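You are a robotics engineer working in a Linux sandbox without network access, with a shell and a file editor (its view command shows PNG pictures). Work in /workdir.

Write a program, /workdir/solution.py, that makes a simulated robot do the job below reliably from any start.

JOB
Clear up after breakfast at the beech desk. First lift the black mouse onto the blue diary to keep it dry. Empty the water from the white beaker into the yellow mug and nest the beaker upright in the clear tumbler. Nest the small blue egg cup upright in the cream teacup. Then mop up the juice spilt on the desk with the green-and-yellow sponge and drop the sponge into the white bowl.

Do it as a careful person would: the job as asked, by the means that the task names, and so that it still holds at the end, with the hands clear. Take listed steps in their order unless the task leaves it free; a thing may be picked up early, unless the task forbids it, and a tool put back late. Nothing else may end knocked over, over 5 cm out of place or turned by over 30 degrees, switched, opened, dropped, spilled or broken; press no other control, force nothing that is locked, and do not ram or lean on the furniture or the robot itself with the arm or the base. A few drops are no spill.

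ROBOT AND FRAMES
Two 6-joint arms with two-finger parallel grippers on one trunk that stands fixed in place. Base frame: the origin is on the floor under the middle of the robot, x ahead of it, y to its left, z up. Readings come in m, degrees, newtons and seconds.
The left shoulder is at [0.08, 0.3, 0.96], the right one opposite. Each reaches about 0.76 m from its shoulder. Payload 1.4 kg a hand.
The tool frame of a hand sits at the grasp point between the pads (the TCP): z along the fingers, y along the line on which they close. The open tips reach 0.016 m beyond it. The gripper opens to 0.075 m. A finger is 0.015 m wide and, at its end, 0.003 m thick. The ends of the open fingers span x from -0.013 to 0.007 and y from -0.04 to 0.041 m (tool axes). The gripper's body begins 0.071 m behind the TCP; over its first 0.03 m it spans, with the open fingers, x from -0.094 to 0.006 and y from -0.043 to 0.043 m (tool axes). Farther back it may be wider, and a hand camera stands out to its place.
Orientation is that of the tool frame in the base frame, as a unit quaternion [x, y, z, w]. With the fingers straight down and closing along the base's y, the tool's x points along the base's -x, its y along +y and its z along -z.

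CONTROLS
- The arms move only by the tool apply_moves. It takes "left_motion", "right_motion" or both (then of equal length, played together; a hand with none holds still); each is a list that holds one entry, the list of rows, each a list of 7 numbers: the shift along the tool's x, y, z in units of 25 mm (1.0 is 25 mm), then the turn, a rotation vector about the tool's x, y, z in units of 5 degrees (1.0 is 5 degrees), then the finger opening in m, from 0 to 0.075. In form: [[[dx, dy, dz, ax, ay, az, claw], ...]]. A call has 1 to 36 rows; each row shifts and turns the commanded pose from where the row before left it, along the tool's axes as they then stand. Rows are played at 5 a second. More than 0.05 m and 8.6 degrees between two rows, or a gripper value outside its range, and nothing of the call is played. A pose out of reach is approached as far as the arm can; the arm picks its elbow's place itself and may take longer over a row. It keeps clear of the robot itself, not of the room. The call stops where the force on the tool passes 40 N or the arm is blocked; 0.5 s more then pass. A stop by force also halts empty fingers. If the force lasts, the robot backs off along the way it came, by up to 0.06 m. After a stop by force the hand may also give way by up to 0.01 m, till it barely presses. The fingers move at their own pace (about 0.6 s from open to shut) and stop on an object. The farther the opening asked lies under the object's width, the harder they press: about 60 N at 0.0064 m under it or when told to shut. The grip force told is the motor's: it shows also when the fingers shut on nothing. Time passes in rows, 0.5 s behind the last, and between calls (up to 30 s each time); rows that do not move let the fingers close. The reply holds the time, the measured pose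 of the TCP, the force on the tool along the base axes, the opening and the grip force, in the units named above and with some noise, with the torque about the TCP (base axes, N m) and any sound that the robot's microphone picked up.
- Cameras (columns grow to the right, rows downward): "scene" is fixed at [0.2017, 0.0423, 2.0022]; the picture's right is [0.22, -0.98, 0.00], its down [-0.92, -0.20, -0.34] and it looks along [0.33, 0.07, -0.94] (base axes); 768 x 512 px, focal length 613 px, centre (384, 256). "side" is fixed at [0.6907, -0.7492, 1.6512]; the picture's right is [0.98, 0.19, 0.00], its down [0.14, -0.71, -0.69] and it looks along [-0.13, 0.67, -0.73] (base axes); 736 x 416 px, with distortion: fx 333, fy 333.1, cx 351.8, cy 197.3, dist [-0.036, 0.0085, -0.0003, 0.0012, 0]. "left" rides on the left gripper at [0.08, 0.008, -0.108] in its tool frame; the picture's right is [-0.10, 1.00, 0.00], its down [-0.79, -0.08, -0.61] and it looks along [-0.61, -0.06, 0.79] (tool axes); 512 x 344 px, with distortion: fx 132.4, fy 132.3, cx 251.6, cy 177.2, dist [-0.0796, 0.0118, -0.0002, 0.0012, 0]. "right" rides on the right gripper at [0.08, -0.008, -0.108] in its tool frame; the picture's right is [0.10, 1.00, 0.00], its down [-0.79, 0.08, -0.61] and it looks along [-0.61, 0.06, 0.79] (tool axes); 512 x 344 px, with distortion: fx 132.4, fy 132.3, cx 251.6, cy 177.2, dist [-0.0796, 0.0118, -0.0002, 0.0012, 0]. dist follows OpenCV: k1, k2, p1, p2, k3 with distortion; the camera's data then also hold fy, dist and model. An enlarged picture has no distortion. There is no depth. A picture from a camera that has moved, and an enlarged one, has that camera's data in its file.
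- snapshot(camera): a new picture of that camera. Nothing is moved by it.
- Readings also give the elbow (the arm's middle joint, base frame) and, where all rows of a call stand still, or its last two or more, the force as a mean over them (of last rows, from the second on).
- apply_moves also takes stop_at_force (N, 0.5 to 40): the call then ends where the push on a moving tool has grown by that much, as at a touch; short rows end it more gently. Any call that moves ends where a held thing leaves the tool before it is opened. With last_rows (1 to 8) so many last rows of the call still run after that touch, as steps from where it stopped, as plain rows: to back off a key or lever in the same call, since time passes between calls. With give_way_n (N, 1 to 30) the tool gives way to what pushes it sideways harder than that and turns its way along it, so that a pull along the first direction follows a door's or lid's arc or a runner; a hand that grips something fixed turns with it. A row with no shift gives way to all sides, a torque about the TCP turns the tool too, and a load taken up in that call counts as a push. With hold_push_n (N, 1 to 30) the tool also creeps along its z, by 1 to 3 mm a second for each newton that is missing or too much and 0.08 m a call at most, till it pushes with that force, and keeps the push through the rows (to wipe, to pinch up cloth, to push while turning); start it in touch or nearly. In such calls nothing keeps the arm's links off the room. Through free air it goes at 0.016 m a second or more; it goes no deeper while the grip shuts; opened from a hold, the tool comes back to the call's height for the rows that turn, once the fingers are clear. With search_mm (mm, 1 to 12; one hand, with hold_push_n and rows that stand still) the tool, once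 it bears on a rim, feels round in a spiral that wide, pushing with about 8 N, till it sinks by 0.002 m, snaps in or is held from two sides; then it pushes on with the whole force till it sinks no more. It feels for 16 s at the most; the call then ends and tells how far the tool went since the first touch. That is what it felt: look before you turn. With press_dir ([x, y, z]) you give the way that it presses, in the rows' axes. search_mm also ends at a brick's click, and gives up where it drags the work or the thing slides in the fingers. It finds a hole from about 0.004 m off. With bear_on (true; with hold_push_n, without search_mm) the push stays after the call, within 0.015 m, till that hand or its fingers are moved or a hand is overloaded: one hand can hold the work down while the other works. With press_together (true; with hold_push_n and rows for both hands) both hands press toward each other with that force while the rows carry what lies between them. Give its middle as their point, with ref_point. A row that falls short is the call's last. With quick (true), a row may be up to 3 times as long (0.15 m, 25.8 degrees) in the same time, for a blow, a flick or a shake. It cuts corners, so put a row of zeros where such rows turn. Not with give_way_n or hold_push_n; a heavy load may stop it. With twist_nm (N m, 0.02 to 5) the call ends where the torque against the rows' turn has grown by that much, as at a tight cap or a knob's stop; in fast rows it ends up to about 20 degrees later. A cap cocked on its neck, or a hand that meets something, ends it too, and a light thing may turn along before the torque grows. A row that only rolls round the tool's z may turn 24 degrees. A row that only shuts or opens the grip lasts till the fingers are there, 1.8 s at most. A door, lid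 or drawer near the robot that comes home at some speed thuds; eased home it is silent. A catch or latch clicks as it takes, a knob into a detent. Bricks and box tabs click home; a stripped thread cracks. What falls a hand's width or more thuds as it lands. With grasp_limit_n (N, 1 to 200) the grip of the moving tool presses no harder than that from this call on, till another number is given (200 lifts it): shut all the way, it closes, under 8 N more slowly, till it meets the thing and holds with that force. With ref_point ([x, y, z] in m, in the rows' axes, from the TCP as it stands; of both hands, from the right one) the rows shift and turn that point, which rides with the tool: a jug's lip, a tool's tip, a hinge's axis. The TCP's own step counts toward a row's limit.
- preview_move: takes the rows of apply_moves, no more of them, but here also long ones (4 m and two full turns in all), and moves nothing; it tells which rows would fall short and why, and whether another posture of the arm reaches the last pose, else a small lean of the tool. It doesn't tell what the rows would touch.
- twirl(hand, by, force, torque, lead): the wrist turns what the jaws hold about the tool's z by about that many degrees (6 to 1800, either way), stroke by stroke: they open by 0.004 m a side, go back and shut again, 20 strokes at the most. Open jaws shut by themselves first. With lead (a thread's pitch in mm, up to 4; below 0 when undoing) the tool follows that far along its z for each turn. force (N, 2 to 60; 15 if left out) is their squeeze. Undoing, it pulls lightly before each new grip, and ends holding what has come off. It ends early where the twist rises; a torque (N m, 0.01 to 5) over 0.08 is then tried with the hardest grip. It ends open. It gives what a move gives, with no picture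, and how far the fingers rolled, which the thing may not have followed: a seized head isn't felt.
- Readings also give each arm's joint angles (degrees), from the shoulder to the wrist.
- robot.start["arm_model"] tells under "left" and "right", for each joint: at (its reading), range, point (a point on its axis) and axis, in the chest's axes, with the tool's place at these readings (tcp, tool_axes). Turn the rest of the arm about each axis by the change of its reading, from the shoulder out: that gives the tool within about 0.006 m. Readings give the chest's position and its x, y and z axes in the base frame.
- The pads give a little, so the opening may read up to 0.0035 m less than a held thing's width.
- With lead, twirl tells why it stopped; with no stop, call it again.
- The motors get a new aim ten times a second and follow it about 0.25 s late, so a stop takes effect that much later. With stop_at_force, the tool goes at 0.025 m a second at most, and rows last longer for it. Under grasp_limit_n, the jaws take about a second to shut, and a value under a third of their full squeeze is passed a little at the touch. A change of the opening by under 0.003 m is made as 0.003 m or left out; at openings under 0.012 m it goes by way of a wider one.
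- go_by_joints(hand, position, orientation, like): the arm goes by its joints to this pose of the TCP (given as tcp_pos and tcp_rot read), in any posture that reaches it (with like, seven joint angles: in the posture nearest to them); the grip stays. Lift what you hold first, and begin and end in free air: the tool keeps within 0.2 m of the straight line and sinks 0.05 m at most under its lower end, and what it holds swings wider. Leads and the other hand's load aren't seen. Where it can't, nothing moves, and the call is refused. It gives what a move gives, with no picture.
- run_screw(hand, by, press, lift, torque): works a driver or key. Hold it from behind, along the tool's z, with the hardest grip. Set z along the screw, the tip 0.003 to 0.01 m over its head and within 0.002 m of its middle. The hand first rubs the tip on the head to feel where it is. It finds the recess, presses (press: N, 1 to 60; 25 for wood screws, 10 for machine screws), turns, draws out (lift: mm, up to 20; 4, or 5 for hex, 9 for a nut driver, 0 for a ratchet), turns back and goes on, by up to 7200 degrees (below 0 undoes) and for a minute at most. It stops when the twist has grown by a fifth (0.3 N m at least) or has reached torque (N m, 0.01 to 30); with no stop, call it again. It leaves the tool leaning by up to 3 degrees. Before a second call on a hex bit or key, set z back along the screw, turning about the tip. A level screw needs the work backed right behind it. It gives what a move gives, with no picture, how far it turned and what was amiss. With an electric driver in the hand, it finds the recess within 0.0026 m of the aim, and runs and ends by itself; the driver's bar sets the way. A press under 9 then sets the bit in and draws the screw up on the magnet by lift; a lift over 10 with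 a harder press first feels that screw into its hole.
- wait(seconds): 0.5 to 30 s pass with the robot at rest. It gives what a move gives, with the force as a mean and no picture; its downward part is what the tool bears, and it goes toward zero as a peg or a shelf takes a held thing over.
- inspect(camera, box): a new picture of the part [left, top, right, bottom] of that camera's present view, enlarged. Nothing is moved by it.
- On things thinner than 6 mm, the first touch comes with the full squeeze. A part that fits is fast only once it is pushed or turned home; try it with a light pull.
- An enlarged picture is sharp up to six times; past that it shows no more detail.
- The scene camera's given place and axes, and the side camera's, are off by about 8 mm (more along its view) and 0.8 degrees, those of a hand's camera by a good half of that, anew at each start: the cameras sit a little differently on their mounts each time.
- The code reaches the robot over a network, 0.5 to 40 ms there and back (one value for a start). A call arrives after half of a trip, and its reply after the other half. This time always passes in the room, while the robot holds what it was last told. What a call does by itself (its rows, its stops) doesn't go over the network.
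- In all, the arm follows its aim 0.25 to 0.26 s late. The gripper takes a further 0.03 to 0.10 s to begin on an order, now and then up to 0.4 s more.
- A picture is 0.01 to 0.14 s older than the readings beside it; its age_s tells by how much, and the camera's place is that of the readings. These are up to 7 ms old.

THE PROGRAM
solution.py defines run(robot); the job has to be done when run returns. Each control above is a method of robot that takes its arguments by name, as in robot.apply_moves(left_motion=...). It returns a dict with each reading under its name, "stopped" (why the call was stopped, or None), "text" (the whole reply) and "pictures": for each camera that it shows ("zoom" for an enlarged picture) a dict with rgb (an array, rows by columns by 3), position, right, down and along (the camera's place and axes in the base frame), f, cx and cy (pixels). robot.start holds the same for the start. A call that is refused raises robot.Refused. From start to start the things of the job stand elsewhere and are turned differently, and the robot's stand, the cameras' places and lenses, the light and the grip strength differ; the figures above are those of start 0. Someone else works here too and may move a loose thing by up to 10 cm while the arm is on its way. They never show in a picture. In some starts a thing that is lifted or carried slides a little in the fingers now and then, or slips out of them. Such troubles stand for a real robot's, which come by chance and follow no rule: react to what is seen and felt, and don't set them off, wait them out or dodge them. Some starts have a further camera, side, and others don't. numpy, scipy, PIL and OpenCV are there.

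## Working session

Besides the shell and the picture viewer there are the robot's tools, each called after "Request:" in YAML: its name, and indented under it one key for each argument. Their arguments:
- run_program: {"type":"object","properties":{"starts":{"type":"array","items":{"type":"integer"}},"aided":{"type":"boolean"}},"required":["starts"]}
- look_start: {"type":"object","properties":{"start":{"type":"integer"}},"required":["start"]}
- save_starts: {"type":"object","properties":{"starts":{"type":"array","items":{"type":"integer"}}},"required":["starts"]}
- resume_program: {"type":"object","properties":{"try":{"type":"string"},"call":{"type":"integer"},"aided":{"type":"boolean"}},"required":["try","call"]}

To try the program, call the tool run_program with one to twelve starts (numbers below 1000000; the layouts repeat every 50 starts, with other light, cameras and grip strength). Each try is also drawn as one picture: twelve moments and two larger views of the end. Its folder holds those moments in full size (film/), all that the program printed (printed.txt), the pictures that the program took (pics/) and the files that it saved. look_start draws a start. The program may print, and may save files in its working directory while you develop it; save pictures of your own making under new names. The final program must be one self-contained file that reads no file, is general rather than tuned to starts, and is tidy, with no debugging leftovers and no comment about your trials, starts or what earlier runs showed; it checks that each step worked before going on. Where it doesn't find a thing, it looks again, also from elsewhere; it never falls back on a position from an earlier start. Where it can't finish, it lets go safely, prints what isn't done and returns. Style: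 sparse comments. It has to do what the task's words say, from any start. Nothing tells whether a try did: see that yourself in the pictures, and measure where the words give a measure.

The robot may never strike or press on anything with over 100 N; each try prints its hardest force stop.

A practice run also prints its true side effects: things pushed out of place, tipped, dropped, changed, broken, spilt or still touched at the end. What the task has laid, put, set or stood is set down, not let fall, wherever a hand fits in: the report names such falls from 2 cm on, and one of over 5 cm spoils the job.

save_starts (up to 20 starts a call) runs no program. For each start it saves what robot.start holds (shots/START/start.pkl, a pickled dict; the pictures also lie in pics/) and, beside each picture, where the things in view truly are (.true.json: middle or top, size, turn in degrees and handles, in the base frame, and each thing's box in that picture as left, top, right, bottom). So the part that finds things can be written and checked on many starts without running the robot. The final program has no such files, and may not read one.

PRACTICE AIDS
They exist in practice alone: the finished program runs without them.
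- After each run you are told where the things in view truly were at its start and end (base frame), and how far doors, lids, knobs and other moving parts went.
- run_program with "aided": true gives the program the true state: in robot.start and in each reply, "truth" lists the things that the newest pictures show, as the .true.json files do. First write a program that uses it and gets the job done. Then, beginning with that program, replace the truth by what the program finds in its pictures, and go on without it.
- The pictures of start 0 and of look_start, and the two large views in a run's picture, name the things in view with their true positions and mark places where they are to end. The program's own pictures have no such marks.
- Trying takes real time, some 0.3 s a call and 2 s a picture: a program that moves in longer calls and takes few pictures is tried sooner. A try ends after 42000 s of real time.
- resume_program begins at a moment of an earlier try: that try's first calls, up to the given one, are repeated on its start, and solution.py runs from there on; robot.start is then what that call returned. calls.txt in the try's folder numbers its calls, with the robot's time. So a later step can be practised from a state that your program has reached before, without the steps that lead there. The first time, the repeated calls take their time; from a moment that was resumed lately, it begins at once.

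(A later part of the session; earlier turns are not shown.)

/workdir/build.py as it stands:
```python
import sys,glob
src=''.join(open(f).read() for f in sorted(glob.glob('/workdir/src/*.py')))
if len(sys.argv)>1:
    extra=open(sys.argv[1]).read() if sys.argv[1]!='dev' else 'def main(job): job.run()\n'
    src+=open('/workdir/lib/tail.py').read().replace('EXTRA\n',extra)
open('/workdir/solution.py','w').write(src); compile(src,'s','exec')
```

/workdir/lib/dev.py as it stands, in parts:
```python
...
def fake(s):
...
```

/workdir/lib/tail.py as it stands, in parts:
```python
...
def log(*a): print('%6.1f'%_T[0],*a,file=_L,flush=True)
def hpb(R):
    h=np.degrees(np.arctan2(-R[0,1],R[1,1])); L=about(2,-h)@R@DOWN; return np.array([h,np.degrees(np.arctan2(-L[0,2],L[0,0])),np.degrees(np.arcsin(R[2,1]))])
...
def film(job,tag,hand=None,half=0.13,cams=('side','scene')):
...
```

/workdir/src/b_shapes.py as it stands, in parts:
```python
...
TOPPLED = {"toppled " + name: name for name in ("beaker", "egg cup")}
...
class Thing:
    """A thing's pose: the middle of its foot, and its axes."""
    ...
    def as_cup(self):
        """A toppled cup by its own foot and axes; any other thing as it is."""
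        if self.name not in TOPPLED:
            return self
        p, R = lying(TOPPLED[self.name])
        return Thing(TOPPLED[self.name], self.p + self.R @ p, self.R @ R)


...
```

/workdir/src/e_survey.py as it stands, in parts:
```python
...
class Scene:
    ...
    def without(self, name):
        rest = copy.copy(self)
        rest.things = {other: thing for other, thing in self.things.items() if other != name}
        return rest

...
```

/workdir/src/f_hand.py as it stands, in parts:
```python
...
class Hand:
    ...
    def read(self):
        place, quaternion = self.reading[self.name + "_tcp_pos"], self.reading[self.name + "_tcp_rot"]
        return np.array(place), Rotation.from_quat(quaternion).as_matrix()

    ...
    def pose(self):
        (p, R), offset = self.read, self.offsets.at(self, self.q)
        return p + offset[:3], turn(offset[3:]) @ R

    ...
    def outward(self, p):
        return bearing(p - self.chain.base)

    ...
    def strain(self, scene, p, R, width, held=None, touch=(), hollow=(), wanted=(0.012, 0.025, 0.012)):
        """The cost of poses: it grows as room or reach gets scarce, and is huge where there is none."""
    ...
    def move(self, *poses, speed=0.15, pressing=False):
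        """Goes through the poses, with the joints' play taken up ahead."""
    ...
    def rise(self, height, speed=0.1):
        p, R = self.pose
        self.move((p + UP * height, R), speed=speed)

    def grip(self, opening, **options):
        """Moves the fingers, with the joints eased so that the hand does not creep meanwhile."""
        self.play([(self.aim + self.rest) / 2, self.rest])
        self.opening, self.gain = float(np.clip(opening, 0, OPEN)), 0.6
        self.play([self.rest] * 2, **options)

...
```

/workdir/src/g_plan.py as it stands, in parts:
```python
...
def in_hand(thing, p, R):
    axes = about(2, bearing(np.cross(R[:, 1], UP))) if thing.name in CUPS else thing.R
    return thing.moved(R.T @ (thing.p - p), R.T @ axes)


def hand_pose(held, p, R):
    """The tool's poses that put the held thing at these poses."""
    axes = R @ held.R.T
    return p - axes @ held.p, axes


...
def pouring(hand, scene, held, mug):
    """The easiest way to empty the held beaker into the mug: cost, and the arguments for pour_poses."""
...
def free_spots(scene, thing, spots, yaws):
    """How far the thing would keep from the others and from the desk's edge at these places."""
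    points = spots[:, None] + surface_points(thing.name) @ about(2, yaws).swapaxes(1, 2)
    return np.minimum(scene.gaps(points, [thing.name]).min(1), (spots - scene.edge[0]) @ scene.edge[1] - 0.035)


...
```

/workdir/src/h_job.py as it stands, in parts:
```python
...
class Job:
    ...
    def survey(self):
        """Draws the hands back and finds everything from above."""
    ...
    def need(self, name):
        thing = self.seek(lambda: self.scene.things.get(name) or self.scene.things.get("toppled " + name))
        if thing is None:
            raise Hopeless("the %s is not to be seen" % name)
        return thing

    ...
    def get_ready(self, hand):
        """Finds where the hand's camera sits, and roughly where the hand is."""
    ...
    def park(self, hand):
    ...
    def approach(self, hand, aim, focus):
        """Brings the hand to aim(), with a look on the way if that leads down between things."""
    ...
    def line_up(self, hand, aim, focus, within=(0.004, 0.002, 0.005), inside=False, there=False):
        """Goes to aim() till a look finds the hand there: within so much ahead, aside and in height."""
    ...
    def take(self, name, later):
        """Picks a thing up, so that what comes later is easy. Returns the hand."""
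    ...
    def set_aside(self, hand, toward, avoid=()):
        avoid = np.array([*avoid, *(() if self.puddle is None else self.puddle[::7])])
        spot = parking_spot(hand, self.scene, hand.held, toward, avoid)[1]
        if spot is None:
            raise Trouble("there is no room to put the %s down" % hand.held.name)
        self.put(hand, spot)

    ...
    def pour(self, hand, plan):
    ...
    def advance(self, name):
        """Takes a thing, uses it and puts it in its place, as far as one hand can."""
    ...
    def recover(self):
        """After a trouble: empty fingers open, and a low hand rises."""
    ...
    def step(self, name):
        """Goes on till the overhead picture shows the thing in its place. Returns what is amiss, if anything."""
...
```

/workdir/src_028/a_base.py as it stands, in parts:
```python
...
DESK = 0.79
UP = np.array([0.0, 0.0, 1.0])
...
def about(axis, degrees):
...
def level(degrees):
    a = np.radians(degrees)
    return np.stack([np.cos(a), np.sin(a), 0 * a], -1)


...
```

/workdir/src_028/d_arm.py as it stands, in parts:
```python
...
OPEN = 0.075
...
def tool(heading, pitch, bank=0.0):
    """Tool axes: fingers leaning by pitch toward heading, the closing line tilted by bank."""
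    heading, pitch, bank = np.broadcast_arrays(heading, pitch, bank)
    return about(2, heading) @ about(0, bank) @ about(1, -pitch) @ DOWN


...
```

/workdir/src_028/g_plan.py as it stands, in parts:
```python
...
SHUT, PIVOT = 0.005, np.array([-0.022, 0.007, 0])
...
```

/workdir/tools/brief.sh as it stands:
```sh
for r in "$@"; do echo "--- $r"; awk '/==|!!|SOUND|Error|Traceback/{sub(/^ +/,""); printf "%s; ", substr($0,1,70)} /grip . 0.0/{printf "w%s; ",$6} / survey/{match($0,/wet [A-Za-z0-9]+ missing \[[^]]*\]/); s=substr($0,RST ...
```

View /workdir/view/b.png

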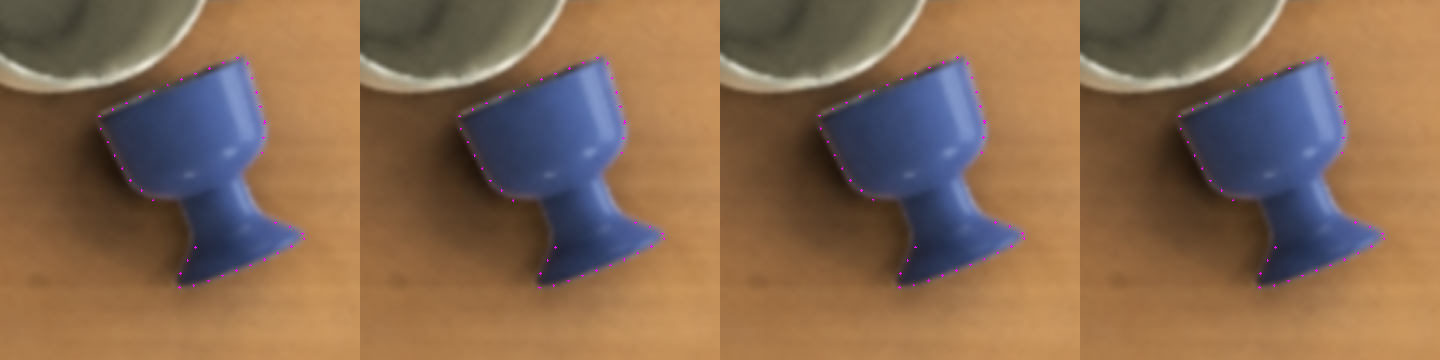

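```bash
cd /workdir; cat > exp/e12.py <<'EOF'
def knock(job,name,rng):
    cup=job.need(name); sc=job.scene; best=[]
    for hand in job.hands:
        for ang in np.arange(0,360,15.):
            d=level(ang); t=Thing('toppled '+name,cup.p+d*(0.022+cup.height/2),about(2,ang))
            if free_spots(sc.without(name),t,t.p[None],[ang])[0]<(0.004 if name=='egg cup' else 0.025): continue
            for pitch in (30,45):
                R=tool(hand.outward(cup.p),pitch); tip=cup.top-UP*0.009-0.014*R[:,2]
                a,b=tip-d*(cup.radius+0.022),tip+d*(0.018 if name=='egg cup' else 0.025)
                c=hand.strain(sc,np.array([a,a+UP*.04]),R,SHUT).max()+hand.strain(sc.without(name),b[None],R,SHUT).max()
                if c<12: best.append((hand,R,a,b,ang)); break
    if not best: return False
    hand,R,a,b,ang=best[rng.integers(len(best))]; log('== knock',hand.name,ang)
    hand.opening=SHUT; job.approach(hand,lambda:(a+UP*.04,R),name)
    hand.move((a,R),speed=0.07); hand.move((b,R),speed=0.06,pressing=True); hand.rise(0.06); hand.opening=OPEN
    job.survey(); return True
def main(job):
    st=job.robot.start; seed=int(abs(st['left_tcp_pos'][1]+st['right_tcp_pos'][2]*3)*1e4+.5)+int(st['pictures']['scene']['position'][0]*1e4)%977
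    rng=np.random.default_rng(seed); name='beaker' if seed%3==0 else 'egg cup'; log('== kind',name)
    ez=Job.easiest
    def easiest(j,scene,name,*a,**k):
        r=ez(j,scene,name,*a,**k); log('easiest',name,'%.1f'%r[0],'grip' if r[1] else 'nudge',r[3].name,r[1] and r[1][0] is not None and hpb(r[1][1])); return r
    Job.easiest=easiest
    n=[0]; rel=Job.release
    def release(j,hand,*a):
        n[0]+=1; film(j,'rel%d'%n[0],hand,0.11,('side',) if 'side' in st['pictures'] else ('scene',)); return rel(j,hand,*a)
    Job.release=release
    job.survey()
    for hand in job.hands: job.get_ready(hand); job.park(hand)
    def aside(hand):
        for _ in range(3):
            try: return job.set_aside(hand,job.scene.things['teacup' if name=='egg cup' else 'tumbler'].p+[-0.05,rng.uniform(-.15,.15),0])
            except Trouble: job.recover(); job.survey()
    if name=='beaker':
        hand=job.take(name,job.effort); job.pour(hand,pouring(hand,job.scene,hand.held,job.need('mug'))[1])
        job.set_aside(hand,np.array([0.6,0.33,DESK])); job.survey()
    for cycle in range(2 if name=='beaker' else 3):
        try:
            if not knock(job,name,rng): log('== no knock'); break
        except Trouble: job.recover(); job.survey()
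        for _ in range(5):
            try:
                if name in job.scene.things: break
                job.advance(name); job.survey()
            except Exception as e:
                job.recover()
                if isinstance(e,Hopeless): break
                job.survey()
        log('== cycle',cycle,'UP' if name in job.scene.things else 'DOWN')
        if name not in job.scene.things: break
    print(name,job.step(name))
EOF
python3 build.py exp/e12.py
```

```text
(no output)
```

Request:
run_program:
  starts: [92,0,3,5,9,13,18,21]
  aided: true

```text
start 92: the program ran to its end; ended at 151 s after 123 calls; force stops 0; side effects: none; picture: runs/030_start92/film.png
truly, at the start (base frame, m): computer mouse middle [0.677, -0.307, 0.81], turned -74.0 degrees; diary middle [0.575, -0.437, 0.8], turned 2.0 degrees; tape water cup middle [0.562, 0.134, 0.835], turned -32.0 degrees; mug middle [0.572, -0.029, 0.837], turned -75.0 degrees; tumbler middle [0.708, 0.202, 0.836], turned -173.0 degrees; egg cup middle [0.535, -0.242, 0.821], turned 48.0 degrees; teacup middle [0.678, -0.168, 0.821], turned -94.0 degrees; sponge middle [0.743, 0.332, 0.806]; cereal bowl middle [0.597, 0.482, 0.824], turned -63.0 degrees; audio lead middle [0.776, -0.351, 0.792]; keyboard minus key middle [0.801, -0.183, 0.82], slid to -0.0 (shut 0.0, open 0.002); keyboard plus key middle [0.801, -0.143, 0.82], slid to -0.0 (shut 0.0, open 0.002); keyboard key y middle [0.818, 0.166, 0.817], slid to -0.0 (shut 0.0, open 0.002)
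truly, at the end (base frame, m): computer mouse middle [0.677, -0.307, 0.81], turned -74.0 degrees; diary middle [0.575, -0.437, 0.8], turned 2.0 degrees; tape water cup middle [0.711, 0.202, 0.847], turned -46.0 degrees; mug middle [0.572, -0.029, 0.837], turned -75.0 degrees; tumbler middle [0.708, 0.202, 0.836], turned -173.0 degrees; egg cup middle [0.535, -0.242, 0.821], turned 48.0 degrees; teacup middle [0.678, -0.168, 0.821], turned -94.0 degrees; sponge middle [0.743, 0.332, 0.806]; cereal bowl middle [0.597, 0.482, 0.824], turned -63.0 degrees
truly, parts that move: keyboard minus key slides from 0 (shut) to 2 (open) mm: -0 at the start, -0 to -0 on the way, -0 at the end; keyboard plus key slides from 0 (shut) to 2 (open) mm: -0 at the start, -0 to -0 on the way, -0 at the end; keyboard key y slides from 0 (shut) to 2 (open) mm: -0 at the start, -0 to -0 on the way, -0 at the end; keyboard key x slides from 0 (shut) to 2 (open) mm: -0 at the start, -0 to -0 on the way, -0 at the end; keyboard key c slides from 0 (shut) to 2 (open) mm: -0 at the start, -0 to -0 on the way, -0 at the end; keyboard space key slides from 0 (shut) to 2 (open) mm: -0 at the start, -0 to -0 on the way, -0 at the end; keyboard key a slides from 0 (shut) to 2 (open) mm: -0 at the start, -0 to -0 on the way, -0 at the end; keyboard key s slides from 0 (shut) to 2 (open) mm: -0 at the start, -0 to -0 on the way, -0 at the end
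beaker None
sim 151 real 1343

start 0: the program ran to its end; ended at 100 s after 102 calls; force stops 0; side effects: none; picture: runs/030_start0/film.png
truly, at the start (base frame, m): computer mouse middle [0.678, -0.3, 0.81], turned 85.0 degrees; diary middle [0.575, -0.437, 0.8], turned 2.0 degrees; tape water cup middle [0.577, 0.125, 0.835], turned -91.0 degrees; mug middle [0.588, -0.018, 0.837], turned -29.0 degrees; tumbler middle [0.696, 0.198, 0.836], turned -40.0 degrees; egg cup middle [0.543, -0.268, 0.821], turned 97.0 degrees; teacup middle [0.631, -0.166, 0.821], turned -174.0 degrees; sponge middle [0.731, 0.357, 0.806]; cereal bowl middle [0.598, 0.549, 0.824], turned -69.0 degrees; audio lead middle [0.776, -0.351, 0.792]; keyboard minus key middle [0.801, -0.183, 0.82], slid to -0.0 (shut 0.0, open 0.002); keyboard plus key middle [0.801, -0.143, 0.82], slid to -0.0 (shut 0.0, open 0.002); keyboard key y middle [0.818, 0.166, 0.817], slid to -0.0 (shut 0.0, open 0.002)
truly, at the end (base frame, m): computer mouse middle [0.678, -0.3, 0.81], turned 85.0 degrees; diary middle [0.618, -0.476, 0.8], turned -84.0 degrees; tape water cup middle [0.577, 0.125, 0.835], turned -91.0 degrees; mug middle [0.588, -0.018, 0.837], turned -29.0 degrees; tumbler middle [0.696, 0.198, 0.836], turned -40.0 degrees; egg cup middle [0.644, -0.165, 0.828], turned 97.0 degrees; teacup middle [0.631, -0.166, 0.821], turned -174.0 degrees; sponge middle [0.731, 0.357, 0.806]; cereal bowl middle [0.598, 0.549, 0.824], turned -69.0 degrees
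truly, parts that move: keyboard minus key slides from 0 (shut) to 2 (open) mm: -0 at the start, -0 to -0 on the way, -0 at the end; keyboard plus key slides from 0 (shut) to 2 (open) mm: -0 at the start, -0 to -0 on the way, -0 at the end; keyboard key y slides from 0 (shut) to 2 (open) mm: -0 at the start, -0 to -0 on the way, -0 at the end; keyboard key x slides from 0 (shut) to 2 (open) mm: -0 at the start, -0 to -0 on the way, -0 at the end; keyboard key c slides from 0 (shut) to 2 (open) mm: -0 at the start, -0 to -0 on the way, -0 at the end; keyboard space key slides from 0 (shut) to 2 (open) mm: -0 at the start, -0 to -0 on the way, -0 at the end; keyboard key a slides from 0 (shut) to 2 (open) mm: -0 at the start, -0 to -0 on the way, -0 at the end; keyboard key s slides from 0 (shut) to 2 (open) mm: -0 at the start, -0 to -0 on the way, -0 at the end
egg cup None
sim 100 real 638

start 3: the program ran to its end; ended at 102 s after 97 calls; force stops 0; side effects: none; picture: runs/030_start3/film.png
truly, at the start (base frame, m): computer mouse middle [0.624, -0.343, 0.81], turned -115.0 degrees; diary middle [0.525, -0.487, 0.8], turned 2.0 degrees; tape water cup middle [0.592, 0.051, 0.835], turned 147.0 degrees; mug middle [0.574, -0.064, 0.837], turned -176.0 degrees; tumbler middle [0.57, 0.16, 0.836], turned -90.0 degrees; egg cup middle [0.512, -0.35, 0.821], turned -5.0 degrees; teacup middle [0.594, -0.19, 0.821], turned 42.0 degrees; sponge middle [0.682, 0.253, 0.806]; cereal bowl middle [0.544, 0.432, 0.824], turned 95.0 degrees; audio lead middle [0.726, -0.401, 0.792]; keyboard minus key middle [0.751, -0.233, 0.82], slid to -0.0 (shut 0.0, open 0.002); keyboard plus key middle [0.751, -0.193, 0.82], slid to -0.0 (shut 0.0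, open 0.002); keyboard right key middle [0.779, -0.233, 0.82], slid to -0.0 (shut 0.0, open 0.002); keyboard left key middle [0.779, -0.193, 0.82], slid to -0.0 (shut 0.0, open 0.002); memory stick dock middle [0.76, 0.48, 0.802], turned -90.0 degrees; keyboard key y middle [0.768, 0.116, 0.817], slid to -0.0 (shut 0.0, open 0.002)
truly, at the end (base frame, m): computer mouse middle [0.624, -0.343, 0.81], turned -115.0 degrees; diary middle [0.525, -0.487, 0.8], turned 2.0 degrees; tape water cup middle [0.592, 0.051, 0.835], turned 147.0 degrees; mug middle [0.574, -0.064, 0.837], turned -176.0 degrees; tumbler middle [0.57, 0.16, 0.836], turned -90.0 degrees; egg cup middle [0.585, -0.199, 0.828], turned -36.0 degrees; teacup middle [0.594, -0.19, 0.821], turned 42.0 degrees; sponge middle [0.682, 0.253, 0.806]; cereal bowl middle [0.544, 0.432, 0.824], turned 95.0 degrees
truly, parts that move: keyboard minus key slides from 0 (shut) to 2 (open) mm: -0 at the start, -0 to -0 on the way, -0 at the end; keyboard plus key slides from 0 (shut) to 2 (open) mm: -0 at the start, -0 to -0 on the way, -0 at the end; keyboard right key slides from 0 (shut) to 2 (open) mm: -0 at the start, -0 to -0 on the way, -0 at the end; keyboard left key slides from 0 (shut) to 2 (open) mm: -0 at the start, -0 to -0 on the way, -0 at the end; keyboard key y slides from 0 (shut) to 2 (open) mm: -0 at the start, -0 to -0 on the way, -0 at the end; keyboard down key slides from 0 (shut) to 2 (open) mm: -0 at the start, -0 to -0 on the way, -0 at the end; keyboard up key slides from 0 (shut) to 2 (open) mm: -0 at the start, -0 to -0 on the way, -0 at the end; keyboard key x slides from 0 (shut) to 2 (open) mm: -0 at the start, -0 to -0 on the way, -0 at the end
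egg cup None
sim 102 real 695

start 5: the program ran to its end; ended at 148 s after 118 calls; force stops 0; side effects: none; picture: runs/030_start5/film.png
truly, at the start (base frame, m): computer mouse middle [0.641, -0.241, 0.81], turned 104.0 degrees; diary middle [0.525, -0.387, 0.8], turned 2.0 degrees; tape water cup middle [0.662, 0.197, 0.835], turned 115.0 degrees; mug middle [0.557, 0.037, 0.837], turned 26.0 degrees; tumbler middle [0.51, 0.187, 0.836], turned -104.0 degrees; egg cup middle [0.484, -0.203, 0.821], turned -83.0 degrees; teacup middle [0.598, -0.112, 0.821], turned 92.0 degrees; sponge middle [0.649, 0.361, 0.806]; cereal bowl middle [0.554, 0.546, 0.824], turned -114.0 degrees; audio lead middle [0.726, -0.301, 0.792]; keyboard key y middle [0.768, 0.216, 0.817], slid to -0.0 (shut 0.0, open 0.002); keyboard space key middle [0.743, 0.132, 0.818], slid to -0.0 (shut 0.0, open 0.002); keyboard key x middle [0.768, 0.196, 0.817], slid to -0.0 (shut 0.0, open 0.002); keyboard minus key middle [0.751, -0.133, 0.82], slid to -0.0 (shut 0.0, open 0.002); keyboard key c middle [0.768, 0.177, 0.818], slid to -0.0 (shut 0.0, open 0.002); keyboard key v middle [0.768, 0.157, 0.818], slid to -0.0 (shut 0.0, open 0.002)
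truly, at the end (base frame, m): computer mouse middle [0.641, -0.241, 0.81], turned 104.0 degrees; diary middle [0.525, -0.387, 0.8], turned 2.0 degrees; tape water cup middle [0.535, 0.122, 0.847], turned 103.0 degrees; mug middle [0.557, 0.037, 0.837], turned 27.0 degrees; tumbler middle [0.533, 0.124, 0.836], turned -103.0 degrees; egg cup middle [0.484, -0.203, 0.821], turned -83.0 degrees; teacup middle [0.598, -0.112, 0.821], turned 92.0 degrees; sponge middle [0.649, 0.361, 0.806]; cereal bowl middle [0.554, 0.546, 0.824], turned -114.0 degrees
truly, parts that move: keyboard key y slides from 0 (shut) to 2 (open) mm: -0 at the start, -0 to -0 on the way, -0 at the end; keyboard space key slides from 0 (shut) to 2 (open) mm: -0 at the start, -0 to -0 on the way, -0 at the end; keyboard key x slides from 0 (shut) to 2 (open) mm: -0 at the start, -0 to -0 on the way, -0 at the end; keyboard minus key slides from 0 (shut) to 2 (open) mm: -0 at the start, -0 to -0 on the way, -0 at the end; keyboard key c slides from 0 (shut) to 2 (open) mm: -0 at the start, -0 to -0 on the way, -0 at the end; keyboard key v slides from 0 (shut) to 2 (open) mm: -0 at the start, -0 to -0 on the way, -0 at the end; keyboard plus key slides from 0 (shut) to 2 (open) mm: -0 at the start, -0 to -0 on the way, -0 at the end; keyboard right key slides from 0 (shut) to 2 (open) mm: -0 at the start, -0 to -0 on the way, -0 at the end
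beaker None
sim 148 real 1333

start 9: the program ran to its end; ended at 104 s after 97 calls; force stops 0; side effects: none; picture: runs/030_start9/film.png
truly, at the start (base frame, m): computer mouse middle [0.63, -0.404, 0.81], turned 173.0 degrees; diary middle [0.525, -0.537, 0.8], turned 2.0 degrees; tape water cup middle [0.665, -0.049, 0.835], turned -93.0 degrees; mug middle [0.55, -0.07, 0.837], turned 34.0 degrees; tumbler middle [0.52, 0.076, 0.836], turned -170.0 degrees; egg cup middle [0.512, -0.393, 0.821], turned -168.0 degrees; teacup middle [0.545, -0.254, 0.821], turned -156.0 degrees; sponge middle [0.676, 0.224, 0.806]; cereal bowl middle [0.641, 0.468, 0.824], turned -94.0 degrees; amplifier middle [0.634, 0.54, 0.696], turned -90.0 degrees; memory stick dock middle [0.76, 0.43, 0.802], turned -90.0 degrees; desk pedestal first drawer middle [0.619, 0.522, 0.579], slid to 0.0 (shut 0.0, open 0.296); keyboard key y middle [0.768, 0.066, 0.817], slid to -0.0 (shut 0.0, open 0.002)
truly, at the end (base frame, m): computer mouse middle [0.63, -0.404, 0.81], turned 173.0 degrees; diary middle [0.569, -0.56, 0.8], turned -71.0 degrees; tape water cup middle [0.665, -0.049, 0.835], turned -93.0 degrees; mug middle [0.55, -0.07, 0.837], turned 34.0 degrees; tumbler middle [0.52, 0.076, 0.836], turned -170.0 degrees; egg cup middle [0.555, -0.249, 0.828], turned -162.0 degrees; teacup middle [0.545, -0.254, 0.821], turned -156.0 degrees; sponge middle [0.676, 0.224, 0.806]; cereal bowl middle [0.641, 0.468, 0.824], turned -94.0 degrees
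truly, parts that move: desk pedestal first drawer slides from 0 (shut) to 296 (open) mm: 0 at the start, 0 to 0 on the way, 0 at the end; keyboard key y slides from 0 (shut) to 2 (open) mm: -0 at the start, -0 to -0 on the way, -0 at the end; keyboard key x slides from 0 (shut) to 2 (open) mm: -0 at the start, -0 to -0 on the way, -0 at the end; keyboard key a slides from 0 (shut) to 2 (open) mm: -0 at the start, -0 to -0 on the way, -0 at the end; keyboard key c slides from 0 (shut) to 2 (open) mm: -0 at the start, -0 to -0 on the way, -0 at the end; keyboard key s slides from 0 (shut) to 2 (open) mm: -0 at the start, -0 to -0 on the way, -0 at the end; keyboard minus key slides from 0 (shut) to 2 (open) mm: -0 at the start, -0 to -0 on the way, -0 at the end; keyboard plus key slides from 0 (shut) to 2 (open) mm: -0 at the start, -0 to -0 on the way, -0 at the end
egg cup None
sim 104 real 657

start 13: the program ran to its end; ended at 102 s after 99 calls; force stops 0; side effects: none; picture: runs/030_start13/film.png
truly, at the start (base frame, m): computer mouse middle [0.633, -0.243, 0.81], turned -100.0 degrees; diary middle [0.525, -0.387, 0.8], turned 2.0 degrees; tape water cup middle [0.531, 0.123, 0.835], turned 146.0 degrees; mug middle [0.629, 0.01, 0.837], turned 172.0 degrees; tumbler middle [0.562, 0.239, 0.836], turned -69.0 degrees; egg cup middle [0.482, -0.233, 0.821], turned 15.0 degrees; teacup middle [0.633, -0.121, 0.821], turned 101.0 degrees; sponge middle [0.633, 0.392, 0.806]; cereal bowl middle [0.558, 0.562, 0.824], turned 47.0 degrees; audio lead middle [0.726, -0.301, 0.792]; keyboard key y middle [0.768, 0.216, 0.817], slid to -0.0 (shut 0.0, open 0.002); keyboard space key middle [0.743, 0.132, 0.818], slid to -0.0 (shut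 0.0, open 0.002); keyboard key x middle [0.768, 0.196, 0.817], slid to -0.0 (shut 0.0, open 0.002); keyboard minus key middle [0.751, -0.133, 0.82], slid to -0.0 (shut 0.0, open 0.002); keyboard key c middle [0.768, 0.177, 0.818], slid to -0.0 (shut 0.0, open 0.002); keyboard key v middle [0.768, 0.157, 0.818], slid to -0.0 (shut 0.0, open 0.002)
truly, at the end (base frame, m): computer mouse middle [0.633, -0.243, 0.81], turned -100.0 degrees; diary middle [0.525, -0.387, 0.8], turned 2.0 degrees; tape water cup middle [0.531, 0.123, 0.835], turned 146.0 degrees; mug middle [0.629, 0.01, 0.837], turned 172.0 degrees; tumbler middle [0.562, 0.239, 0.836], turned -69.0 degrees; egg cup middle [0.635, -0.133, 0.828], turned 21.0 degrees; teacup middle [0.633, -0.121, 0.821], turned 101.0 degrees; sponge middle [0.633, 0.392, 0.806]; cereal bowl middle [0.558, 0.562, 0.824], turned 47.0 degrees
truly, parts that move: keyboard key y slides from 0 (shut) to 2 (open) mm: -0 at the start, -0 to -0 on the way, -0 at the end; keyboard space key slides from 0 (shut) to 2 (open) mm: -0 at the start, -0 to -0 on the way, -0 at the end; keyboard key x slides from 0 (shut) to 2 (open) mm: -0 at the start, -0 to -0 on the way, -0 at the end; keyboard minus key slides from 0 (shut) to 2 (open) mm: -0 at the start, -0 to -0 on the way, -0 at the end; keyboard key c slides from 0 (shut) to 2 (open) mm: -0 at the start, -0 to -0 on the way, -0 at the end; keyboard key v slides from 0 (shut) to 2 (open) mm: -0 at the start, -0 to -0 on the way, -0 at the end; keyboard plus key slides from 0 (shut) to 2 (open) mm: -0 at the start, -0 to -0 on the way, -0 at the end; keyboard right key slides from 0 (shut) to 2 (open) mm: -0 at the start, -0 to -0 on the way, -0 at the end
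egg cup None
sim 102 real 677

start 18: the program ran to its end; ended at 147 s after 123 calls; force stops 0; side effects: none; picture: runs/030_start18/film.png
truly, at the start (base frame, m): computer mouse middle [0.64, -0.31, 0.81], turned -90.0 degrees; diary middle [0.525, -0.437, 0.8], turned 2.0 degrees; tape water cup middle [0.615, 0.116, 0.835], turned 1.0 degrees; mug middle [0.615, -0.024, 0.837], turned 177.0 degrees; tumbler middle [0.626, 0.211, 0.836], turned -174.0 degrees; egg cup middle [0.519, -0.329, 0.821], turned -76.0 degrees; teacup middle [0.53, -0.179, 0.821], turned 7.0 degrees; sponge middle [0.694, 0.388, 0.806]; cereal bowl middle [0.522, 0.492, 0.824], turned 9.0 degrees; audio lead middle [0.726, -0.351, 0.792]; keyboard minus key middle [0.751, -0.183, 0.82], slid to -0.0 (shut 0.0, open 0.002); keyboard plus key middle [0.751, -0.143, 0.82], slid to -0.0 (shut 0.0, open 0.002); keyboard key y middle [0.768, 0.166, 0.817], slid to -0.0 (shut 0.0, open 0.002); keyboard key x middle [0.768, 0.146, 0.817], slid to -0.0 (shut 0.0, open 0.002); keyboard right key middle [0.779, -0.183, 0.82], slid to -0.0 (shut 0.0, open 0.002); keyboard space key middle [0.743, 0.082, 0.818], slid to -0.0 (shut 0.0, open 0.002)
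truly, at the end (base frame, m): computer mouse middle [0.64, -0.31, 0.81], turned -90.0 degrees; diary middle [0.525, -0.437, 0.8], turned 2.0 degrees; tape water cup middle [0.628, 0.211, 0.847], turned 16.0 degrees; mug middle [0.615, -0.024, 0.837], turned 177.0 degrees; tumbler middle [0.626, 0.211, 0.836], turned -174.0 degrees; egg cup middle [0.519, -0.329, 0.821], turned -76.0 degrees; teacup middle [0.53, -0.179, 0.821], turned 7.0 degrees; sponge middle [0.694, 0.388, 0.806]; cereal bowl middle [0.522, 0.492, 0.824], turned 9.0 degrees
truly, parts that move: keyboard minus key slides from 0 (shut) to 2 (open) mm: -0 at the start, -0 to -0 on the way, -0 at the end; keyboard plus key slides from 0 (shut) to 2 (open) mm: -0 at the start, -0 to -0 on the way, -0 at the end; keyboard key y slides from 0 (shut) to 2 (open) mm: -0 at the start, -0 to -0 on the way, -0 at the end; keyboard key x slides from 0 (shut) to 2 (open) mm: -0 at the start, -0 to -0 on the way, -0 at the end; keyboard right key slides from 0 (shut) to 2 (open) mm: -0 at the start, -0 to -0 on the way, -0 at the end; keyboard space key slides from 0 (shut) to 2 (open) mm: -0 at the start, -0 to -0 on the way, -0 at the end; keyboard left key slides from 0 (shut) to 2 (open) mm: -0 at the start, -0 to -0 on the way, -0 at the end; keyboard down key slides from 0 (shut) to 2 (open) mm: -0 at the start, -0 to -0 on the way, -0 at the end
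beaker None
sim 147 real 1320

start 21: the program ran to its end; ended at 102 s after 99 calls; force stops 0; side effects: none; picture: runs/030_start21/film.png
truly, at the start (base frame, m): computer mouse middle [0.608, -0.302, 0.81], turned 36.0 degrees; diary middle [0.525, -0.437, 0.8], turned 2.0 degrees; tape water cup middle [0.598, 0.116, 0.835], turned 84.0 degrees; mug middle [0.563, -0.022, 0.837], turned -7.0 degrees; tumbler middle [0.499, 0.162, 0.836], turned -161.0 degrees; egg cup middle [0.505, -0.259, 0.821], turned -98.0 degrees; teacup middle [0.55, -0.149, 0.821], turned 163.0 degrees; sponge middle [0.675, 0.342, 0.806]; cereal bowl middle [0.561, 0.471, 0.824], turned 88.0 degrees; audio lead middle [0.726, -0.351, 0.792]; keyboard minus key middle [0.751, -0.183, 0.82], slid to -0.0 (shut 0.0, open 0.002); keyboard plus key middle [0.751, -0.143, 0.82], slid to -0.0 (shut 0.0, open 0.002); keyboard key y middle [0.768, 0.166, 0.817], slid to -0.0 (shut 0.0, open 0.002); keyboard right key middle [0.779, -0.183, 0.82], slid to -0.0 (shut 0.0, open 0.002); keyboard key x middle [0.768, 0.146, 0.817], slid to -0.0 (shut 0.0, open 0.002); keyboard space key middle [0.743, 0.082, 0.818], slid to -0.0 (shut 0.0, open 0.002)
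truly, at the end (base frame, m): computer mouse middle [0.608, -0.302, 0.81], turned 36.0 degrees; diary middle [0.525, -0.437, 0.8], turned 2.0 degrees; tape water cup middle [0.598, 0.116, 0.835], turned 84.0 degrees; mug middle [0.563, -0.022, 0.837], turned -7.0 degrees; tumbler middle [0.499, 0.162, 0.836], turned -161.0 degrees; egg cup middle [0.562, -0.153, 0.828], turned -78.0 degrees; teacup middle [0.55, -0.15, 0.821], turned 163.0 degrees; sponge middle [0.675, 0.342, 0.806]; cereal bowl middle [0.561, 0.471, 0.824], turned 88.0 degrees
truly, parts that move: keyboard minus key slides from 0 (shut) to 2 (open) mm: -0 at the start, -0 to -0 on the way, -0 at the end; keyboard plus key slides from 0 (shut) to 2 (open) mm: -0 at the start, -0 to -0 on the way, -0 at the end; keyboard key y slides from 0 (shut) to 2 (open) mm: -0 at the start, -0 to -0 on the way, -0 at the end; keyboard right key slides from 0 (shut) to 2 (open) mm: -0 at the start, -0 to -0 on the way, -0 at the end; keyboard key x slides from 0 (shut) to 2 (open) mm: -0 at the start, -0 to -0 on the way, -0 at the end; keyboard space key slides from 0 (shut) to 2 (open) mm: -0 at the start, -0 to -0 on the way, -0 at the end; keyboard left key slides from 0 (shut) to 2 (open) mm: -0 at the start, -0 to -0 on the way, -0 at the end; keyboard down key slides from 0 (shut) to 2 (open) mm: -0 at the start, -0 to -0 on the way, -0 at the end
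egg cup None
sim 101 real 656
```

```bash
cd /workdir; sh tools/brief.sh runs/030_* | cut -c1-220
```

```text
--- runs/030_start0
0.0 kind egg cup; [s001 wet 941]
22.8 knock right 285.0; [s006 wet 941]
35.3 cycle 0 UP; 35.3 knock right 90.0; [s009 wet 933]
50.5 cycle 1 UP; 50.5 knock right 270.0; [s012 wet 933]
65.5 cycle 2 UP; 65.5 grasp right egg cup; w48.1; 80.5 put right teacup; [s022 wet 933]
--- runs/030_start13
0.0 kind egg cup; [s001 wet 853]
24.5 knock right 15.0; [s006 wet 853]
36.2 cycle 0 UP; 36.2 knock right 240.0; [s009 wet 853]
51.6 cycle 1 UP; 51.6 knock right 90.0; [s012 wet 853]
66.3 cycle 2 UP; 66.3 grasp right egg cup; w47.7; 81.8 put right teacup; [s023 wet 853]
--- runs/030_start18
0.0 kind beaker; [s001 wet 885]
23.1 grasp left beaker; w63.1; 35.2 pour left ; 67.8 set_aside left ; 67.8 put left spot; [s017 wet 885]
85.1 knock left 315.0; [s019 wet 885]
98.8 cycle 0 UP; 98.8 knock left 225.0; [s021 wet 885]
118.8 cycle 1 UP; 118.8 grasp left beaker; w62.3; 131.6 put left tumbler; [s029 wet 933]
--- runs/030_start21
0.0 kind egg cup; [s001 wet 797]
24.1 knock right 285.0; [s006 wet 797]
36.1 cycle 0 UP; 36.1 knock right 90.0; [s009 wet 797]
51.4 cycle 1 UP; 51.4 knock right 285.0; [s012 wet 797]
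66.5 cycle 2 UP; 66.5 grasp right egg cup; w47.6; 83.4 put right teacup; [s023 wet 797]
--- runs/030_start3
0.0 kind egg cup; [s001 wet 845]
23.2 knock right 315.0; [s006 wet 845]
35.2 cycle 0 UP; 35.2 knock right 105.0; [s009 wet 829]
51.2 cycle 1 UP; 51.2 knock right 315.0; [s012 wet 829]
66.1 cycle 2 UP; 66.1 grasp right egg cup; w47.2; 83.0 put right teacup; [s022 wet 829]
--- runs/030_start5
0.0 kind beaker; [s001 wet 845]
23.8 grasp left beaker; w63.1; 39.0 pour left ; 72.6 set_aside left ; 72.6 put left spot; [s017 wet 845]
89.3 knock left 165.0; [s019 wet 845]
106.3 cycle 0 UP; 106.3 knock left 105.0; [s021 wet 845]
120.6 cycle 1 UP; 120.6 grasp left beaker; w62.5; 133.2 put left tumbler; [s029 wet 845]
--- runs/030_start9
0.0 kind egg cup; [s001 wet 805]
24.7 knock right 285.0; [s006 wet 821]
36.7 cycle 0 UP; 36.7 knock right 105.0; [s009 wet 821]
52.6 cycle 1 UP; 52.6 knock right 315.0; [s012 wet 793]
67.7 cycle 2 UP; 67.7 grasp right egg cup; w47.5; 84.0 put right teacup; [s022 wet 793]
--- runs/030_start92
0.0 kind beaker; [s001 wet 829]
24.9 grasp left beaker; w63.2; 39.9 pour left ; 73.0 set_aside left ; 73.0 put left spot; [s017 wet 829]
89.6 knock left 270.0; [s019 wet 829]
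106.4 cycle 0 UP; 106.4 knock left 90.0; [s021 wet 829]
121.3 cycle 1 UP; 121.3 grasp left beaker; w62.6; 134.4 put left tumbler; [s029 wet 829]
```

```bash
cd /workdir; for s in 0 9 13; do echo "-- $s"; grep " survey" runs/030_start$s/log.txt | sed -E 's/.*survey([0-9]+).*(dia\([^)]*\)).*(egg\([^)]*\)).*/\1 \2 \3/'; done; python3 - <<'EOF'
import cv2,numpy as np,glob
rows=[]
for s in (0,9):
    f=sorted(glob.glob('/workdir/runs/030_start%d/survey*.jpg'%s)); rows.append(np.hstack([cv2.imread(x)[100:540,900:1600] for x in (f[0],f[-1])]))
cv2.imwrite('/workdir/view/b.png',np.vstack(rows))
EOF
```

```text
-- 0
001 dia(569,-432,4) egg(536,-263)
006 dia(569,-432,4) egg(545,-310)
009 dia(611,-470,5) egg(548,-264)
012 dia(611,-470,5) egg(551,-312)
022 dia(611,-470,5) egg(637,-158)
-- 9
001 dia(520,-538,4) egg(506,-393)
006 dia(520,-538,4) egg(517,-443)
009 dia(564,-561,4) egg(513,-398)
012 dia(564,-561,4) egg(552,-434)
022 dia(564,-561,4) egg(549,-247)
-- 13
001 dia(522,-381,4) egg(478,-228)
006 dia(522,-381,4) egg(528,-216)
009 dia(522,-381,4) egg(504,-259)
012 dia(522,-381,4) egg(506,-212)
023 dia(522,-381,4) egg(633,-126)
```

View /workdir/view/b.png

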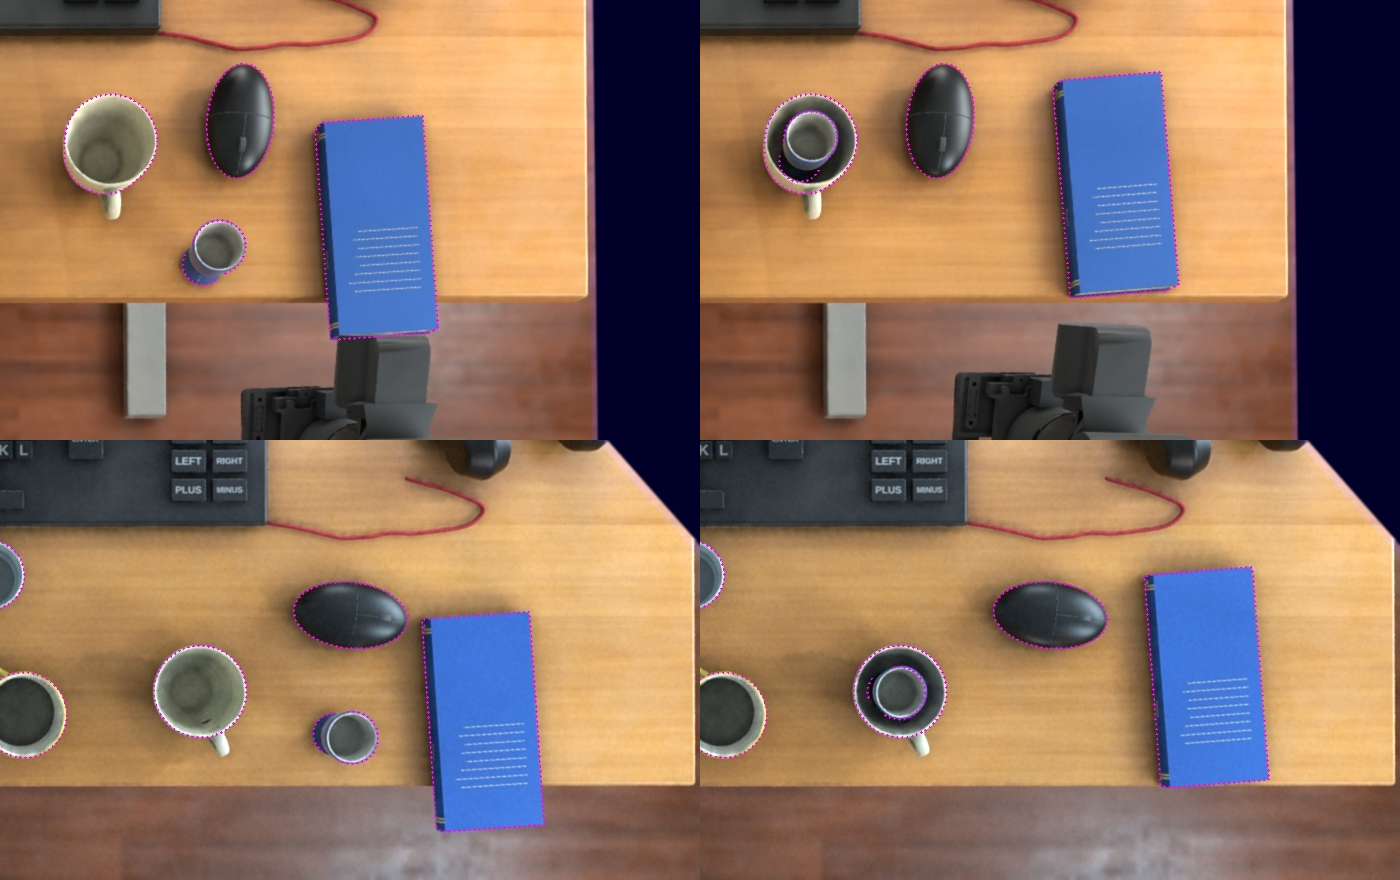

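```bash
cd /workdir; python3 - <<'EOF'
s=open('exp/e12.py').read()
head='''def stage_pose(hand,sc,rng,name):
    held=hand.held; n=4000; flat=held.name in TOPPLED
    x,y=rng.uniform(0.06,0.19,n),rng.uniform(*((-0.35,0.0) if name=='egg cup' else (0.1,0.5)),n)
    spots=sc.edge[0]+sc.edge[1]*x[:,None]+np.cross(UP,sc.edge[1])*y[:,None]; yaw=rng.uniform(-180,180,n)
    t=Thing('toppled '+name,[0,0,0]); room=free_spots(sc,t,spots,yaw)
    if flat: A=about(2,yaw); foot=spots
    else:
        tilt=rng.uniform(55,85,n); back=rng.integers(2,size=n)
        A=about(2,yaw)@about(1,tilt)@about(2,180*back); foot=spots-level(yaw)*t.as_cup().height*0.45+UP*(0.002+(0.021 if name=='egg cup' else .028)*np.sin(np.radians(tilt)))[:,None]
    p,R=hand_pose(held,foot,A)
    c=hand.strain(sc,p,R,OPEN if name=='beaker' else .066,wanted=(.006,.02,1))+hand.strain(sc,p+UP*.05,R,OPEN,held)
    ok=np.flatnonzero((c<6)&(room>(0.004 if name=='egg cup' else .03)))
    if not len(ok): return None
    # even over the headings
    bins=np.floor(yaw[ok]/45); k=rng.choice(ok[bins==rng.choice(np.unique(bins))])
    return p[k],R[k],spots[k],yaw[k]
def knock(job,name,rng,again):
    for n in (name,'toppled '+name)[:1+again]:
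        if n not in job.scene.things: break
        def later(h,sc,held):
            if held.name in TOPPLED: return 0
            return 40*max(0,1-np.degrees(np.arccos(-held.R[2,2]))/70)
        try: hand=job.take(n,later)
        except Hopeless: break
        plan=stage_pose(hand,job.scene,rng,name)
        if plan is None: log('== no stage'); job.set_aside(hand,hand.pose[0]); job.survey(); break
        p,R,spot,yaw=plan; log('== stage',hand.name,'%.0f'%yaw,spot*1000,hpb(R))
        job.approach(hand,lambda:(p+UP*.05,R),None); job.line_up(hand,lambda:(p+UP*.02,R),None,(.006,.006,.005))
        hand.move((p,R),speed=.05,pressing=True); hand.held=None; hand.grip(OPEN if name=='beaker' else .066); hand.rise(.06,.08); hand.opening=OPEN
        job.survey()
    return True
'''
s=head+s[s.index('def main'):]
s=s.replace("knock(job,name,rng): log","knock(job,name,rng,cycle>0): log").replace("seed%3==0","seed%4==0")
s=s.replace("        for _ in range(5):","        log('== staged',[(n,t.p[:2]*1000,round(t.yaw)) for n,t in job.scene.things.items() if n in TOPPLED])\n        for _ in range(5):")
s=s[:s.index('    def aside')]+s[s.index("    if name=='beaker':\n        hand=job.take"):]
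open('exp/e12.py','w').write(s)
EOF
export OMP_NUM_THREADS=1; cat > /tmp/st.py <<'EOF'
import sys; sys.path.insert(0,'/workdir/lib'); from dev import *
exec(open('/workdir/exp/e12.py').read())
for s in (0,3,5,9,13,18,21):
    sc,L,Rr=fake(s); rng=np.random.default_rng(s); job=Job.__new__(Job); job.hands=[L,Rr]
    for name in ('egg cup','beaker'):
        c,g,_,H=job.easiest(sc,name,lambda h,sc,held:40*max(0,1-np.degrees(np.arccos(-held.R[2,2]))/70))
        H.held=in_hand(sc.things[name],*g); out=[stage_pose(H,sc.without(name),rng,name) for _ in range(5)]
        print(s,name,H.name,'%.0f'%hpb(g[1])[1],[o and round(o[3]) for o in out]); H.held=None
EOF
python3 /tmp/st.py; python3 build.py exp/e12.py
```

```text
0 egg cup right 70 [121, 114, 112, -123, 120]
0 beaker left 70 [-120, -140, 107, -129, 117]
3 egg cup right 70 [-121, 111, 112, 34, 7]
3 beaker right 70 [None, None, None, None, None]
5 egg cup left 70 [None, None, None, None, None]
5 beaker left 70 [106, -84, 95, 124, -95]
9 egg cup right 70 [-79, -125, -61, -109, 71]
9 beaker left 70 [109, 128, 30, -112, -82]
13 egg cup left 70 [None, None, None, None, None]
13 beaker left 70 [-145, 84, -80, -10, -132]
18 egg cup right 70 [87, 145, 105, 40, -22]
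18 beaker right 70 [None, None, None, None, None]
21 egg cup right 70 [17, -40, 47, 101, -5]
21 beaker left 65 [-86, -101, -90, -103, -101]
```

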